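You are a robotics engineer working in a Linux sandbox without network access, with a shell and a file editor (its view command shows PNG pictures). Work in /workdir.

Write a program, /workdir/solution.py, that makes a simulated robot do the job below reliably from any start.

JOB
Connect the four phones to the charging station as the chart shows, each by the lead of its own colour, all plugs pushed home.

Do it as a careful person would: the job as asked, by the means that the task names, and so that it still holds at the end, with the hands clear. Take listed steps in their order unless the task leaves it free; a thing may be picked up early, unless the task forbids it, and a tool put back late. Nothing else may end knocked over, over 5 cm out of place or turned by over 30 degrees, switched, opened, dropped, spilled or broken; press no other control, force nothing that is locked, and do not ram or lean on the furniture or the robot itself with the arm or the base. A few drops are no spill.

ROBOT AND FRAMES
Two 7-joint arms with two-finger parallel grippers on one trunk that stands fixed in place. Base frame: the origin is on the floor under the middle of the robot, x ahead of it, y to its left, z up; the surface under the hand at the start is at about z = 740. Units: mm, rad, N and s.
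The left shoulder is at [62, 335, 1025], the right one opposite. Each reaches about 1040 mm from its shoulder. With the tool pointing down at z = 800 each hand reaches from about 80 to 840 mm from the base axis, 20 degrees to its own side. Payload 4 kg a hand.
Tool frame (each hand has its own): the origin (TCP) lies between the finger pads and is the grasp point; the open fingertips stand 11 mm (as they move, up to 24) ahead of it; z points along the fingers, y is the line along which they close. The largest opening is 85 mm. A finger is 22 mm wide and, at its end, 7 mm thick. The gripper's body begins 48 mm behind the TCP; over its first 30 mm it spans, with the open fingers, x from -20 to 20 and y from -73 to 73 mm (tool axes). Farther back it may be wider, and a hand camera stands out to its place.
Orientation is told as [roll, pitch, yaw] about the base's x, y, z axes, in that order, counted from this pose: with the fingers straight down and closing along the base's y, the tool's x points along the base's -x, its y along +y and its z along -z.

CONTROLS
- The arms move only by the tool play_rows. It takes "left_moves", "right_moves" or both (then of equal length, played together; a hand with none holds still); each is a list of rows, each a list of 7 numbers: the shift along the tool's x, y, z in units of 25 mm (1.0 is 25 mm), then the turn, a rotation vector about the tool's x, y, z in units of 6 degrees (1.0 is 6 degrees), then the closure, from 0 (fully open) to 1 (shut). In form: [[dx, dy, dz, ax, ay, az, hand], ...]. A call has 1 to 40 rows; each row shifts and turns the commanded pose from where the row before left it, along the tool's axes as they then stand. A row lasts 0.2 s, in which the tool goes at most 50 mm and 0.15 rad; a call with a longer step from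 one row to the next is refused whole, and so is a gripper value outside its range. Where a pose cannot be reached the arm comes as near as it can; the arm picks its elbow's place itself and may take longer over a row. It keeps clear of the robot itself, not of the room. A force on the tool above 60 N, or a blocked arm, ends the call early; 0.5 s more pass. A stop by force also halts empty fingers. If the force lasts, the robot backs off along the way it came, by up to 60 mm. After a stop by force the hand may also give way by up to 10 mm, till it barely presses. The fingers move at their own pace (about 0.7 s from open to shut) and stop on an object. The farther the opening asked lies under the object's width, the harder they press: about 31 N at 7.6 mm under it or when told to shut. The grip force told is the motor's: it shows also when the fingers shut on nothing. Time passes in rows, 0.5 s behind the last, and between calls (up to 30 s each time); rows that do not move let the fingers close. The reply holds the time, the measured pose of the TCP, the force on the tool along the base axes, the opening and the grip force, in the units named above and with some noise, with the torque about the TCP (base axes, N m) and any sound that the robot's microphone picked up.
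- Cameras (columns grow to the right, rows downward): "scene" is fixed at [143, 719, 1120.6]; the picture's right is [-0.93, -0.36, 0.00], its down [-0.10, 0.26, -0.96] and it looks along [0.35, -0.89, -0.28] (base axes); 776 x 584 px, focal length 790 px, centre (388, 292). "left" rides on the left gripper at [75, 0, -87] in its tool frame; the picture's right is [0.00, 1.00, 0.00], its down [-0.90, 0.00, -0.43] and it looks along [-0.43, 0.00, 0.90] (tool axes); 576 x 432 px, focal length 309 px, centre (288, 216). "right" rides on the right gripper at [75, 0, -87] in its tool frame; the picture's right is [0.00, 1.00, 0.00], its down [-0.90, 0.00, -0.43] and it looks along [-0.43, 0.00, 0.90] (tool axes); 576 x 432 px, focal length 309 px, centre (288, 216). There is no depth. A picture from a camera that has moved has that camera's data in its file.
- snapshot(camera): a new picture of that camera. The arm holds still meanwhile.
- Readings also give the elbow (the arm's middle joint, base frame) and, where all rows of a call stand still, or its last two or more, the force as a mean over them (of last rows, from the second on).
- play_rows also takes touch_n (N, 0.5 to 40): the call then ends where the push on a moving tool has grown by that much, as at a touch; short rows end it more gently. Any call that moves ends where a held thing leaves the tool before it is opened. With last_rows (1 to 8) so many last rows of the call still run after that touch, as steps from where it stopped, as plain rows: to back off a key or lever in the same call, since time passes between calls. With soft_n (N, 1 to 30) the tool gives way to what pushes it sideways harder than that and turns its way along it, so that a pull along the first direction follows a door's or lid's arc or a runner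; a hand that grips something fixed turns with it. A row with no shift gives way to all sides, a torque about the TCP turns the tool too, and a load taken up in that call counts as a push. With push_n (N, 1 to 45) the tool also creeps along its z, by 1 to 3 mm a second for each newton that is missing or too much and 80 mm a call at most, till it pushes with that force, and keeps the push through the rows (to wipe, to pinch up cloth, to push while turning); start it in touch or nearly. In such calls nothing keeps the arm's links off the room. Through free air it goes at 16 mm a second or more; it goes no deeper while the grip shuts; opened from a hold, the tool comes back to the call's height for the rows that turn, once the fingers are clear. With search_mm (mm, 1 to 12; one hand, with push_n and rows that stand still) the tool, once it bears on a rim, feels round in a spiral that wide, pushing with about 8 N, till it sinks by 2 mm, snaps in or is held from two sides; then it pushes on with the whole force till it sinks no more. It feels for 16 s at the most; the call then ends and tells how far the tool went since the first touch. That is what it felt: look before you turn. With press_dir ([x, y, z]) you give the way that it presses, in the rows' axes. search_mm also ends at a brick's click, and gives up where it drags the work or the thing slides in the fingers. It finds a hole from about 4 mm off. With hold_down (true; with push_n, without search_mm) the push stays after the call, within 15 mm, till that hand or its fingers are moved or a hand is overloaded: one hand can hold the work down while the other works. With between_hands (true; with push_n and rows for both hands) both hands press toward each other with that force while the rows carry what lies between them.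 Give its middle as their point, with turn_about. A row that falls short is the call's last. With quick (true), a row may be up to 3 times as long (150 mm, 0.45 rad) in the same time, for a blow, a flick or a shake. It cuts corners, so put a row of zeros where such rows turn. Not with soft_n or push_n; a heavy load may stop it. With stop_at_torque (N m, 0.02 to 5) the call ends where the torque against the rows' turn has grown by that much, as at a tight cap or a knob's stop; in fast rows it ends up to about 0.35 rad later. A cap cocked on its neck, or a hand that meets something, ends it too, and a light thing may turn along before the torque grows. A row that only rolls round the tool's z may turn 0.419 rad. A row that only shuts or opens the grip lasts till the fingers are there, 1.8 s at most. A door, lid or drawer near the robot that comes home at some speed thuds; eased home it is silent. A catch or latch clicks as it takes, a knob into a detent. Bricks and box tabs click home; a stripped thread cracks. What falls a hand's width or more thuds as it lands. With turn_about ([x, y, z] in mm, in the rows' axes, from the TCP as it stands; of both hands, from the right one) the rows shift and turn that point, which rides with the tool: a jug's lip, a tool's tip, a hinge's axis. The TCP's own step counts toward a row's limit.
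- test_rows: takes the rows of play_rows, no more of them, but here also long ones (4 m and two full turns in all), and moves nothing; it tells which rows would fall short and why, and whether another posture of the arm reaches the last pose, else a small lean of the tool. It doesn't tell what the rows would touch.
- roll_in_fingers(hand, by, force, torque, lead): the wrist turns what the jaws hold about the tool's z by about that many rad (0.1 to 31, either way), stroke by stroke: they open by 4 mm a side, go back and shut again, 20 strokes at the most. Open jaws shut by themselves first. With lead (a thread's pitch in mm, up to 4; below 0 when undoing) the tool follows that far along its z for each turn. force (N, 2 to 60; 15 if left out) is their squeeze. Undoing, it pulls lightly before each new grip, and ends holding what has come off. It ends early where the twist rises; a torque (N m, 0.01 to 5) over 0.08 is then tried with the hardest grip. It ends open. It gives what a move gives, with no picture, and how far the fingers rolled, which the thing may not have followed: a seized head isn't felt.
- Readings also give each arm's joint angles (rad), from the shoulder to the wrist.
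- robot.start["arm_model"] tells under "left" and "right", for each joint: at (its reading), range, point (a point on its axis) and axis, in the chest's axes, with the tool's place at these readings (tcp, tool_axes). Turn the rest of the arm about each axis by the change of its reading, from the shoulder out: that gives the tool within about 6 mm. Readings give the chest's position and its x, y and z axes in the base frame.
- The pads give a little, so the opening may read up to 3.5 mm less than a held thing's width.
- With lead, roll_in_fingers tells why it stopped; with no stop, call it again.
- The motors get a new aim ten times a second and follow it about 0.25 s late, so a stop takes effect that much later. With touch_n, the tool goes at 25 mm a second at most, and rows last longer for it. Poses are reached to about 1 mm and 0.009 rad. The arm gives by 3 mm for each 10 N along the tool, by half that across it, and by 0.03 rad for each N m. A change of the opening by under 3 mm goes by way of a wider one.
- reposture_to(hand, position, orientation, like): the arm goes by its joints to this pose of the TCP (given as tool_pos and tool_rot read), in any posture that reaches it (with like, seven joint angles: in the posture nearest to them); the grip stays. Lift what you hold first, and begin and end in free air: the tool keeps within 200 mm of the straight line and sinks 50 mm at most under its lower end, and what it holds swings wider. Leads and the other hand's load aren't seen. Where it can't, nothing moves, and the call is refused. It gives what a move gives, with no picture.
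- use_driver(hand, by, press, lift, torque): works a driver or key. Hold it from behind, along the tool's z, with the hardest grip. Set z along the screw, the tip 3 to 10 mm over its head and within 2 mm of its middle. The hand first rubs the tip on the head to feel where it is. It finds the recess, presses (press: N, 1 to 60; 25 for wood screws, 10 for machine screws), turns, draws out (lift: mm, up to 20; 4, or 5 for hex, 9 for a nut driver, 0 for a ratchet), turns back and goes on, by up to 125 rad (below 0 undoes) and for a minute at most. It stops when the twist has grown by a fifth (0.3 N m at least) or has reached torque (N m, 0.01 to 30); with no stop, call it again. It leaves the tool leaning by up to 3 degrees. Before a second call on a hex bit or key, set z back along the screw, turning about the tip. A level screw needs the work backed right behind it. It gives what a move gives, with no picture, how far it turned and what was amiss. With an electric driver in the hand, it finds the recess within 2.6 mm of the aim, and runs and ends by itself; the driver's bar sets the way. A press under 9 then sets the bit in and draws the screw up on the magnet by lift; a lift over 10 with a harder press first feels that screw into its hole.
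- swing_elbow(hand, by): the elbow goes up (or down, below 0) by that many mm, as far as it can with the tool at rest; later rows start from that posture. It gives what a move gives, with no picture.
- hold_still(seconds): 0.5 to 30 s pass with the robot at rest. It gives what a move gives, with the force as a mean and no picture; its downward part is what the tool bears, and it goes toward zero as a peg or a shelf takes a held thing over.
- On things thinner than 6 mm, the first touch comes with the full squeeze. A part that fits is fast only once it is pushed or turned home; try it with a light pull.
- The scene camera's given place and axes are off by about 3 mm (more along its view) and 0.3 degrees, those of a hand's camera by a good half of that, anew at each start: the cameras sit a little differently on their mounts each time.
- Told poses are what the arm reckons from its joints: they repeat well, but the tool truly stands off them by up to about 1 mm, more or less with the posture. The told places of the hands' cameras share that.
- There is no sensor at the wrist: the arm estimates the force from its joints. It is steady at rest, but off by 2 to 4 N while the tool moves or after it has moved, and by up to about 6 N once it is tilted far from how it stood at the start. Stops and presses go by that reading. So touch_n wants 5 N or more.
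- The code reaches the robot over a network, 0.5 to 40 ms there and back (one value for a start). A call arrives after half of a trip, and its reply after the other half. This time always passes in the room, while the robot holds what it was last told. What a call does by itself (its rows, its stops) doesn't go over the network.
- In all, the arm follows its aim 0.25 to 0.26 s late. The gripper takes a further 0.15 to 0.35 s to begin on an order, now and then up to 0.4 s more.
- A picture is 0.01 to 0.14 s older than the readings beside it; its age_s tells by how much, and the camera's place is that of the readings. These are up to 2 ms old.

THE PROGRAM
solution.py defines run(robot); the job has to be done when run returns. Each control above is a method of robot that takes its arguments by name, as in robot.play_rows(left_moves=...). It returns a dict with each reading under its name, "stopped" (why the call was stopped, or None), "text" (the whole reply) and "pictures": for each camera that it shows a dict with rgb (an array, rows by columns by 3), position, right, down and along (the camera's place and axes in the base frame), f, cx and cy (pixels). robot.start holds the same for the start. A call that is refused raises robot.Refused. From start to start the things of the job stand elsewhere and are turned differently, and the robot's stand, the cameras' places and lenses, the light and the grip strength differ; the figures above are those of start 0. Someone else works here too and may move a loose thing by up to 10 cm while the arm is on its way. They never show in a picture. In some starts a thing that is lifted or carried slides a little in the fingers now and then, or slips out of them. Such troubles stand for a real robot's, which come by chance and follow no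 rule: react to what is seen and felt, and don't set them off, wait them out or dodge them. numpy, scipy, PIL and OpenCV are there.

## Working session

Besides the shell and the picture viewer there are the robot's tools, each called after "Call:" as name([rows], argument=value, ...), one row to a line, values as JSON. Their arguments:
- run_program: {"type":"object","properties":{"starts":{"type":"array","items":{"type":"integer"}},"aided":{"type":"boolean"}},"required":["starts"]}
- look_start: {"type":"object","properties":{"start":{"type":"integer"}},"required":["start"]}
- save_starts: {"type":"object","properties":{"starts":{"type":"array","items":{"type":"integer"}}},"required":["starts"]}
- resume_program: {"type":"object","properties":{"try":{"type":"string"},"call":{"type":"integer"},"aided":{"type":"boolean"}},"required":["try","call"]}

Start 0 reads:
t: 0.0
left_tool_pos: [453.3, 77.6, 1052.8]
left_tool_rot: [0.0, 0.0, 0.0]
left_force: [0.0, 0.0, 0.0]
left_wrist_torque: [0.0, 0.0, 0.0]
left_width: 85.3
left_finger_force: 0.1
left_joint angles: [0.358, 0.407, -0.326, 1.347, 0.129, 1.408, 2.461]
left_elbow: [216.0, 277.9, 1411.8]
right_tool_pos: [455.4, -296.4, 1089.8]
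right_tool_rot: [0.0, 0.0, 0.001]
right_force: [0.0, 0.0, 0.0]
right_wrist_torque: [0.0, 0.0, 0.0]
right_width: 85.3
right_finger_force: 0.1
right_joint angles: [-0.77, 0.529, -1.414, 1.461, 0.522, 1.587, 2.531]
right_elbow: [201.1, -482.0, 1391.0]
chest position: [-0.0, -0.1, 1024.8]
chest axes: [[1.0, 0.0004, 0.0], [-0.0004, 1.0, 0.0], [0.0, 0.0, 1.0]]
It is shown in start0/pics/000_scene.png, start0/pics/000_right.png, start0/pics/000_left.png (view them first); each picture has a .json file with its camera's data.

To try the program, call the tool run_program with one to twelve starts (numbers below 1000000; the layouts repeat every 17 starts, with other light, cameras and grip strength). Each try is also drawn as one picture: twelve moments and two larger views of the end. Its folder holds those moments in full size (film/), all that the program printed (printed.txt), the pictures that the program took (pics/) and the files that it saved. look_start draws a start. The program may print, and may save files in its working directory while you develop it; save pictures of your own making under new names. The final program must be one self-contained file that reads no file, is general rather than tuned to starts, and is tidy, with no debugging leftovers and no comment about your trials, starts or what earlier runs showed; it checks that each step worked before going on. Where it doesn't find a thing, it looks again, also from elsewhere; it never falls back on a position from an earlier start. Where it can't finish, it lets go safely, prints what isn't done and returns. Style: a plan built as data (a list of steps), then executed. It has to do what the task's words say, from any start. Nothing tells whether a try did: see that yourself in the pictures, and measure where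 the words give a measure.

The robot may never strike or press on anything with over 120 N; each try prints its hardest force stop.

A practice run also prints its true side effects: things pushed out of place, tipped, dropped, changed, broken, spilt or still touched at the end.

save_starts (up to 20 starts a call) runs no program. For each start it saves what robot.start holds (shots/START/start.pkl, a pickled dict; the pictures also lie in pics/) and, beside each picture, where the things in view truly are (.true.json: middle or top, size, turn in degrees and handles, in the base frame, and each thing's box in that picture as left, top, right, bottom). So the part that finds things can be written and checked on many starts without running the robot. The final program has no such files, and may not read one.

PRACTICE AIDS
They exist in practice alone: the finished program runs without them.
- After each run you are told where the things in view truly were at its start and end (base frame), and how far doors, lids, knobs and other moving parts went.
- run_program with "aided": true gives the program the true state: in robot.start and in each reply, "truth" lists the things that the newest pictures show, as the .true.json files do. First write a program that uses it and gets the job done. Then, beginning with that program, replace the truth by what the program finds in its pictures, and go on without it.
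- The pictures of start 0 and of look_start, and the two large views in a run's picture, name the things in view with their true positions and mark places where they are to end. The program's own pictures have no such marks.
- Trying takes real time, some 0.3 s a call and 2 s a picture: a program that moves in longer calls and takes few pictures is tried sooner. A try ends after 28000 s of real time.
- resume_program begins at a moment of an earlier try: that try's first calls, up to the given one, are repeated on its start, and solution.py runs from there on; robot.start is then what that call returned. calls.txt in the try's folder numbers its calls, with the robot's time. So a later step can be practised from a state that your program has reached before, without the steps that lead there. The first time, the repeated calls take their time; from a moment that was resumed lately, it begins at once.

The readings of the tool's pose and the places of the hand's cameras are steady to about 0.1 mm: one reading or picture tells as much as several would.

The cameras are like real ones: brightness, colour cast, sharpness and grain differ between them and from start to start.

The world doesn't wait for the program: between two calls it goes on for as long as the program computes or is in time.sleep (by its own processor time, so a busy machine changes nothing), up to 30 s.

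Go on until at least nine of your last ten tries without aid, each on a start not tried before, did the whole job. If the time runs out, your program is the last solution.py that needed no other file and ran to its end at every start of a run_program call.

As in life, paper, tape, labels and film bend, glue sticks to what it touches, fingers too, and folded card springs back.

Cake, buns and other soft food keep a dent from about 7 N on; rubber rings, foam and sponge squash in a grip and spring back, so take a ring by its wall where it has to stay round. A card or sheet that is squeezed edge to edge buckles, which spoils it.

```bash
cd /workdir; ls -laR . | head -50; cat start0/pics/*.json; nproc; free -g; python3 -V
```

```text
.:
total 16
drwxr-xr-x  4 agent agent 4096 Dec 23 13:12 .
drwxr-xr-x 22 root  root  4096 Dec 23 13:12 ..
drwxr-xr-x  2 agent agent 4096 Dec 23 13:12 pics
drwxr-xr-x  3 agent agent 4096 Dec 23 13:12 start0

./pics:
total 8
drwxr-xr-x 2 agent agent 4096 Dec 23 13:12 .
drwxr-xr-x 4 agent agent 4096 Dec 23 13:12 ..

./start0:
total 12
drwxr-xr-x 3 agent agent 4096 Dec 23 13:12 .
drwxr-xr-x 4 agent agent 4096 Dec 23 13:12 ..
drwxr-xr-x 2 agent agent 4096 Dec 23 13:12 pics

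./start0/pics:
total 1272
drwxr-xr-x 2 agent agent   4096 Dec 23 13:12 .
drwxr-xr-x 3 agent agent   4096 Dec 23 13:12 ..
-rw-r--r-- 1 agent agent    187 Jan  1  1970 000_left.json
-rw-r--r-- 1 agent agent 299625 Jan  1  1970 000_left.png
-rw-r--r-- 1 agent agent    192 Jan  1  1970 000_right.json
-rw-r--r-- 1 agent agent 403027 Jan  1  1970 000_right.png
-rw-r--r-- 1 agent agent    196 Jan  1  1970 000_scene.json
-rw-r--r-- 1 agent agent 569720 Jan  1  1970 000_scene.png
{"position": [378.0, 77.4, 1139.7], "right": [-0.0023, 1.0, 0.0001], "down": [0.9029, 0.0021, 0.43], "along": [0.43, 0.001, -0.9029], "f": 308.7, "cx": 288.0, "cy": 216.0, "age_s": 0.036}{"position": [380.2, -295.5, 1177.5], "right": [-0.003, 1.0, 0.0001], "down": [0.9029, 0.0026, 0.4299], "along": [0.4299, 0.0015, -0.9029], "f": 308.7, "cx": 288.0, "cy": 216.0, "age_s": 0.04}{"position": [143.0, 719.0, 1120.6], "right": [-0.9312, -0.3644, 0.0], "down": [-0.1031, 0.2635, -0.9591], "along": [0.3495, -0.8932, -0.283], "f": 790.2, "cx": 388.0, "cy": 292.0, "age_s": 0.033}2
               total        used        free      shared  buff/cache   available
Mem:               3           0           3           0           0           3
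Swap:              0           0           0
Python 3.13.15
```

View /workdir/start0/pics/000_scene.png

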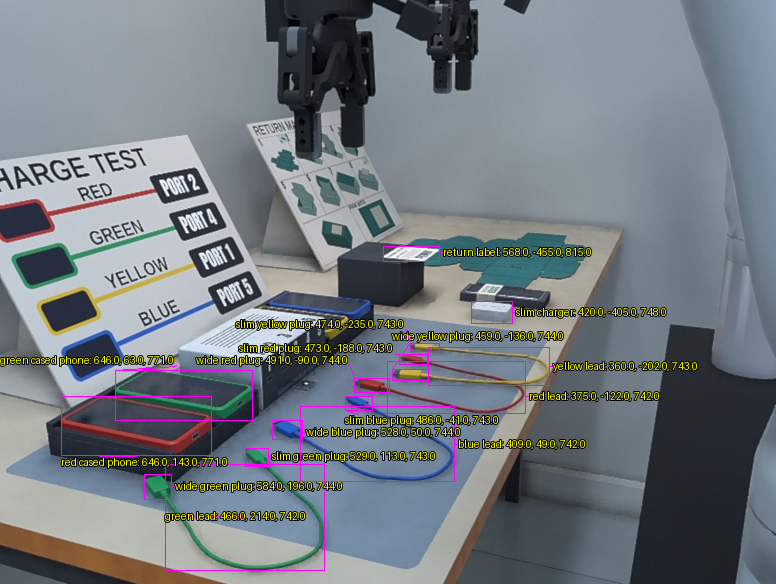

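View /workdir/start0/pics/000_right.png

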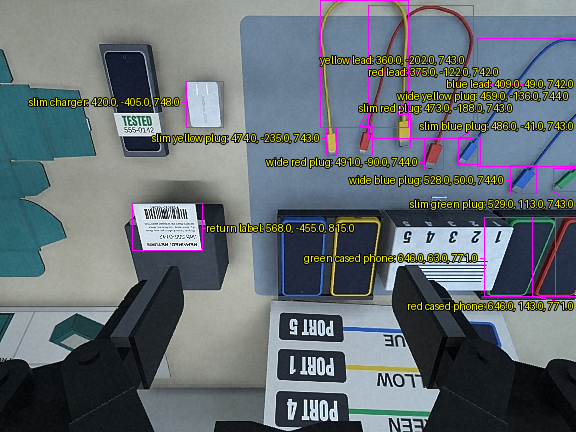

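View /workdir/start0/pics/000_left.png

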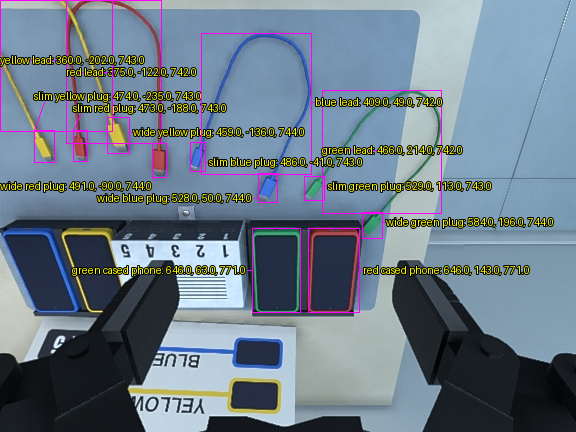

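Call:
save_starts(starts=[0,1,2,3,4,5,6,7,8,9,10,11,12,13,14,15,16])

```text
shots/0: start.pkl, pics/000_scene.true.json, pics/000_right.true.json, pics/000_left.true.json
shots/1: start.pkl, pics/000_scene.true.json, pics/000_right.true.json, pics/000_left.true.json
shots/2: start.pkl, pics/000_scene.true.json, pics/000_right.true.json, pics/000_left.true.json
shots/3: start.pkl, pics/000_scene.true.json, pics/000_right.true.json, pics/000_left.true.json
shots/4: start.pkl, pics/000_scene.true.json, pics/000_right.true.json, pics/000_left.true.json
shots/5: start.pkl, pics/000_scene.true.json, pics/000_right.true.json, pics/000_left.true.json
shots/6: start.pkl, pics/000_scene.true.json, pics/000_right.true.json, pics/000_left.true.json
shots/7: start.pkl, pics/000_scene.true.json, pics/000_right.true.json, pics/000_left.true.json
shots/8: start.pkl, pics/000_scene.true.json, pics/000_right.true.json, pics/000_left.true.json
shots/9: start.pkl, pics/000_scene.true.json, pics/000_right.true.json, pics/000_left.true.json
shots/10: start.pkl, pics/000_scene.true.json, pics/000_right.true.json, pics/000_left.true.json
shots/11: start.pkl, pics/000_scene.true.json, pics/000_right.true.json, pics/000_left.true.json
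shots/12: start.pkl, pics/000_scene.true.json, pics/000_right.true.json, pics/000_left.true.json
shots/13: start.pkl, pics/000_scene.true.json, pics/000_right.true.json, pics/000_left.true.json
shots/14: start.pkl, pics/000_scene.true.json, pics/000_right.true.json, pics/000_left.true.json
shots/15: start.pkl, pics/000_scene.true.json, pics/000_right.true.json, pics/000_left.true.json
shots/16: start.pkl, pics/000_scene.true.json, pics/000_right.true.json, pics/000_left.true.json
```

```bash
cd /workdir; ls shots/0 shots/0/pics; cat shots/0/pics/000_left.true.json; echo; cat shots/0/pics/000_scene.true.json; echo; python3 -c "
import pickle
d=pickle.load(open('shots/0/start.pkl','rb'))
for k,v in d.items():
    if k=='pictures':
        for c,p in v.items(): print(c,{a:(b if a!='rgb' else b.shape) for a,b in p.items()})
    else: print(k,repr(v))
"; pip list 2>/dev/null
```

```text
shots/0:
pics
start.pkl

shots/0/pics:
000_left.json
000_left.png
000_left.true.json
000_right.json
000_right.png
000_right.true.json
000_scene.json
000_scene.png
000_scene.true.json
{"time_s": 0.0, "things": [{"name": "red lead", "centre": [375.0, -122.0, 742.0], "corners": [[319.0, -149.0, 742.0], [451.0, -185.0, 743.0], [467.0, -86.0, 744.0], [338.0, -73.0, 742.0]], "top_z": 744.0, "box": [66, 0, 161, 143]}, {"name": "wide red plug", "centre": [491.0, -90.0, 744.0], "size": [16.0, 8.0, 35.0], "yaw": -99.0, "tilt": 90, "foot_top_z": [740.0, 748.0], "box": [152, 143, 166, 177]}, {"name": "slim red plug", "centre": [473.0, -188.0, 743.0], "size": [12.0, 7.0, 30.0], "yaw": -99.0, "tilt": 90, "foot_top_z": [740.0, 747.0], "box": [73, 130, 87, 161]}, {"name": "green lead", "centre": [466.0, 214.0, 742.0], "corners": [[403.0, 220.0, 742.0], [510.0, 125.0, 743.0], [564.0, 210.0, 744.0], [444.0, 270.0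, 742.0]], "top_z": 744.0, "box": [322, 90, 441, 213]}, {"name": "wide green plug", "centre": [584.0, 196.0, 744.0], "size": [16.0, 8.0, 35.0], "yaw": -123.0, "tilt": 90, "foot_top_z": [740.0, 748.0], "box": [362, 212, 382, 238]}, {"name": "slim green plug", "centre": [529.0, 113.0, 743.0], "size": [12.0, 7.0, 30.0], "yaw": -124.0, "tilt": 90, "foot_top_z": [740.0, 747.0], "box": [304, 176, 324, 200]}, {"name": "yellow lead", "centre": [360.0, -202.0, 743.0], "corners": [[309.0, -168.0, 745.0], [315.0, -247.0, 742.0], [452.0, -238.0, 743.0], [434.0, -139.0, 744.0]], "top_z": 745.0, "box": [0, 0, 112, 131]}, {"name": "wide yellow plug", "centre": [459.0, -136.0, 744.0], "size": [16.0, 8.0, 35.0], "yaw": -81.0, "tilt": 90, "foot_top_z": [740.0, 748.0], "box": [107, 117, 129, 153]}, {"name": "slim yellow plug", "centre": [474.0, -235.0, 743.0], "size": [12.0, 7.0, 30.0], "yaw": -81.0, "tilt": 90, "foot_top_z": [740.0, 747.0], "box": [34, 130, 54, 162]}, {"name": "blue lead", "centre": [409.0, 49.0, 742.0], "corners": [[347.0, 37.0, 742.0], [466.0, -32.0, 743.0], [506.0, 60.0, 744.0], [370.0, 97.0, 742.0]], "top_z": 744.0, "box": [201, 33, 311, 174]}, {"name": "wide blue plug", "centre": [528.0, 50.0, 744.0], "size": [16.0, 8.0, 35.0], "yaw": -114.0, "tilt": 90, "foot_top_z": [740.0, 748.0], "box": [258, 173, 277, 202]}, {"name": "slim blue plug", "centre": [486.0, -41.0, 743.0], "size": [12.0, 7.0, 30.0], "yaw": -114.0, "tilt": 90, "foot_top_z": [740.0, 747.0], "box": [190, 142, 205, 171]}, {"name": "return label", "centre": [568.0, -455.0, 815.0], "size": [80.0, 70.0, 0.0], "yaw": -90.0, "tilt": 0, "foot_top_z": [815.0, 816.0]}, {"name": "green cased phone", "centre": [646.0, 63.0, 771.0], "size": [66.0, 140.0, 13.0], "yaw": -90.0, "tilt": 0, "foot_top_z": [764.0, 777.0],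 "box": [252, 228, 300, 312]}, {"name": "red cased phone", "centre": [646.0, 143.0, 771.0], "size": [66.0, 140.0, 13.0], "yaw": -90.0, "tilt": 0, "foot_top_z": [764.0, 777.0], "box": [308, 228, 359, 312]}, {"name": "slim charger", "centre": [420.0, -405.0, 748.0], "size": [56.0, 40.0, 17.0], "yaw": 0.0, "tilt": 0, "foot_top_z": [740.0, 757.0]}]}
{"time_s": 0.0, "things": [{"name": "red lead", "centre": [375.0, -122.0, 742.0], "corners": [[319.0, -149.0, 742.0], [451.0, -185.0, 743.0], [467.0, -86.0, 744.0], [338.0, -73.0, 742.0]], "top_z": 744.0, "box": [387, 361, 525, 413]}, {"name": "wide red plug", "centre": [491.0, -90.0, 744.0], "size": [16.0, 8.0, 35.0], "yaw": -99.0, "tilt": 90, "foot_top_z": [740.0, 748.0], "box": [354, 378, 389, 392]}, {"name": "slim red plug", "centre": [473.0, -188.0, 743.0], "size": [12.0, 7.0, 30.0], "yaw": -99.0, "tilt": 90, "foot_top_z": [740.0, 747.0], "box": [399, 354, 427, 364]}, {"name": "green lead", "centre": [466.0, 214.0, 742.0], "corners": [[403.0, 220.0, 742.0], [510.0, 125.0, 743.0], [564.0, 210.0, 744.0], [444.0, 270.0, 742.0]], "top_z": 744.0, "box": [165, 464, 324, 570]}, {"name": "wide green plug", "centre": [584.0, 196.0, 744.0], "size": [16.0, 8.0, 35.0], "yaw": -123.0, "tilt": 90, "foot_top_z": [740.0, 748.0], "box": [144, 474, 171, 499]}, {"name": "slim green plug", "centre": [529.0, 113.0, 743.0], "size": [12.0, 7.0, 30.0], "yaw": -124.0, "tilt": 90, "foot_top_z": [740.0, 747.0], "box": [245, 448, 268, 466]}, {"name": "yellow lead", "centre": [360.0, -202.0, 743.0], "corners": [[309.0, -168.0, 745.0], [315.0, -247.0, 742.0], [452.0, -238.0, 743.0], [434.0, -139.0, 744.0]], "top_z": 745.0, "box": [428, 347, 549, 385]}, {"name": "wide yellow plug", "centre": [459.0, -136.0, 744.0], "size": [16.0, 8.0, 35.0], "yaw": -81.0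, "tilt": 90, "foot_top_z": [740.0, 748.0], "box": [392, 369, 428, 380]}, {"name": "slim yellow plug", "centre": [474.0, -235.0, 743.0], "size": [12.0, 7.0, 30.0], "yaw": -81.0, "tilt": 90, "foot_top_z": [740.0, 747.0], "box": [410, 343, 439, 351]}, {"name": "blue lead", "centre": [409.0, 49.0, 742.0], "corners": [[347.0, 37.0, 742.0], [466.0, -32.0, 743.0], [506.0, 60.0, 744.0], [370.0, 97.0, 742.0]], "top_z": 744.0, "box": [300, 406, 454, 481]}, {"name": "wide blue plug", "centre": [528.0, 50.0, 744.0], "size": [16.0, 8.0, 35.0], "yaw": -114.0, "tilt": 90, "foot_top_z": [740.0, 748.0], "box": [272, 420, 302, 439]}, {"name": "slim blue plug", "centre": [486.0, -41.0, 743.0], "size": [12.0, 7.0, 30.0], "yaw": -114.0, "tilt": 90, "foot_top_z": [740.0, 747.0], "box": [345, 396, 372, 410]}, {"name": "return label", "centre": [568.0, -455.0, 815.0], "size": [80.0, 70.0, 0.0], "yaw": -90.0, "tilt": 0, "foot_top_z": [815.0, 816.0], "box": [383, 246, 439, 261]}, {"name": "green cased phone", "centre": [646.0, 63.0, 771.0], "size": [66.0, 140.0, 13.0], "yaw": -90.0, "tilt": 0, "foot_top_z": [764.0, 777.0], "box": [115, 370, 252, 420]}, {"name": "red cased phone", "centre": [646.0, 143.0, 771.0], "size": [66.0, 140.0, 13.0], "yaw": -90.0, "tilt": 0, "foot_top_z": [764.0, 777.0], "box": [61, 396, 211, 455]}, {"name": "slim charger", "centre": [420.0, -405.0, 748.0], "size": [56.0, 40.0, 17.0], "yaw": 0.0, "tilt": 0, "foot_top_z": [740.0, 757.0], "box": [471, 301, 512, 323]}]}
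stopped None
text 't: 0.0\nleft_tool_pos: [453.3, 77.6, 1052.8]\nleft_tool_rot: [0.0, 0.0, 0.0]\nleft_force: [0.0, 0.0, 0.0]\nleft_wrist_torque: [0.0, 0.0, 0.0]\nleft_width: 85.3\nleft_finger_force: 0.1\nleft_joint angles: [0.358, 0.407, -0.326, 1.347, 0.129, 1.408, 2.461]\nleft_elbow: [216.0, 277.9, 1411.8]\nright_tool_pos: [455.4, -296.4, 1089.8]\nright_tool_rot: [0.0, 0.0, 0.001]\nright_force: [0.0, 0.0, 0.0]\nright_wrist_torque: [0.0, 0.0, 0.0]\nright_width: 85.3\nright_finger_force: 0.1\nright_joint angles: [-0.77, 0.529, -1.414, 1.461, 0.522, 1.587, 2.531]\nright_elbow: [201.1, -482.0, 1391.0]\nchest position: [-0.0, -0.1, 1024.8]\nchest axes: [[1.0, 0.0004, 0.0], [-0.0004, 1.0, 0.0], [0.0, 0.0, 1.0]]'
t 0.0
left_tool_pos [453.3, 77.6, 1052.8]
left_tool_rot [0.0, 0.0, 0.0]
left_force [0.0, 0.0, 0.0]
left_wrist_torque [0.0, 0.0, 0.0]
left_width 85.3
left_finger_force 0.1
left_joint angles [0.358, 0.407, -0.326, 1.347, 0.129, 1.408, 2.461]
left_elbow [216.0, 277.9, 1411.8]
right_tool_pos [455.4, -296.4, 1089.8]
right_tool_rot [0.0, 0.0, 0.001]
right_force [0.0, 0.0, 0.0]
right_wrist_torque [0.0, 0.0, 0.0]
right_width 85.3
right_finger_force 0.1
right_joint angles [-0.77, 0.529, -1.414, 1.461, 0.522, 1.587, 2.531]
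right_elbow [201.1, -482.0, 1391.0]
chest position [-0.0, -0.1, 1024.8]
chest axes [[1.0, 0.0004, 0.0], [-0.0004, 1.0, 0.0], [0.0, 0.0, 1.0]]
scene {'position': array([ 143. ,  719. , 1120.6]), 'right': array([-0.9312, -0.3644,  0.    ]), 'down': array([-0.1031,  0.2635, -0.9591]), 'along': array([ 0.3495, -0.8932, -0.283 ]), 'f': 790.2, 'cx': 388.0, 'cy': 292.0, 'age_s': 0.033, 'rgb': (584, 776, 3)}
right {'position': array([ 380.2, -295.5, 1177.5]), 'right': array([-3.e-03,  1.e+00,  1.e-04]), 'down': array([0.9029, 0.0026, 0.4299]), 'along': array([ 0.4299,  0.0015, -0.9029]), 'f': 308.7, 'cx': 288.0, 'cy': 216.0, 'age_s': 0.04, 'rgb': (432, 576, 3)}
left {'position': array([ 378. ,   77.4, 1139.7]), 'right': array([-2.3e-03,  1.0e+00,  1.0e-04]), 'down': array([0.9029, 0.0021, 0.43  ]), 'along': array([ 0.43  ,  0.001 , -0.9029]), 'f': 308.7, 'cx': 288.0, 'cy': 216.0, 'age_s': 0.036, 'rgb': (432, 576, 3)}
arm_model {'left': {'at': [0.35709, 0.40649, -0.32673, 1.34652, 0.12881, 1.409, 2.46144], 'range': [[-3.05433, 3.05433], [-2.19911, 2.19911], [-3.05433, 3.05433], [0.03491, 2.53073], [-3.05433, 3.05433], [-2.04204, 2.04204], [-3.05433, 3.05433]], 'point': [[60.0, 330.0, -128.4], [61.9, 335.0, 0.0], [142.0, 311.9, 193.2], [216.1, 277.9, 387.3], [372.2, 143.5, 354.6], [453.4, 77.7, 337.6], [453.3, 77.5, 170.1]], 'axis': [[0.0, 0.0, -1.0], [0.3496, 0.9369, 0.0], [0.3704, -0.1382, 0.9185], [0.6073, 0.7843, -0.1269], [0.7676, -0.6204, -0.1607], [0.6286, 0.7777, -0.0002], [0.0001, -0.0003, -1.0]], 'slides': [False, False, False, False, False, False, False], 'tcp': [453.3, 77.5, 28.1], 'tool_axes': [[-1.0, -0.0004, -0.0001], [-0.0004, 1.0, -0.0003], [0.0001, -0.0003, -1.0]]}, 'right': {'at': [-0.76899, 0.52936, -1.41459, 1.46154, 0.52255, 1.58703, 2.53038], 'range': [[-3.05433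, 3.05433], [-2.19911, 2.19911], [-3.05433, 3.05433], [0.03491, 2.53073], [-3.05433, 3.05433], [-2.04204, 2.04204], [-3.05433, 3.05433]], 'point': [[60.0, -330.0, -128.4], [56.3, -333.9, 0.0], [128.2, -412.3, 181.6], [201.3, -481.7, 366.4], [368.6, -357.4, 372.9], [455.2, -296.4, 374.6], [455.2, -296.3, 207.1]], 'axis': [[0.0, 0.0, 1.0], [0.6954, 0.7187, 0.0], [-0.3629, 0.3511, -0.8632], [-0.5046, 0.7047, 0.4988], [-0.8183, -0.5745, -0.0161], [-0.5746, 0.8184, -0.0004], [-0.0001, 0.0004, 1.0]], 'slides': [False, False, False, False, False, False, False], 'tcp': [455.2, -296.4, 65.1], 'tool_axes': [[-1.0, -0.001, -0.0001], [-0.001, 1.0, -0.0004], [0.0001, -0.0004, -1.0]]}}
```

```bash
cd /workdir; mkdir -p v; python3 -c "
from PIL import Image
for cam in ['scene','left','right']:
  for g,rng in enumerate([range(0,6),range(6,12),range(12,17)]):
    ims=[Image.open(f'shots/{i}/pics/000_{cam}.png') for i in rng]
    w,h=ims[0].size
    M=Image.new('RGB',(w*3,h*2))
    for k,im in enumerate(ims): M.paste(im,((k%3)*w,(k//3)*h))
    M.save(f'v/m_{cam}{g}.png')
"
```

```text
(no output)
```

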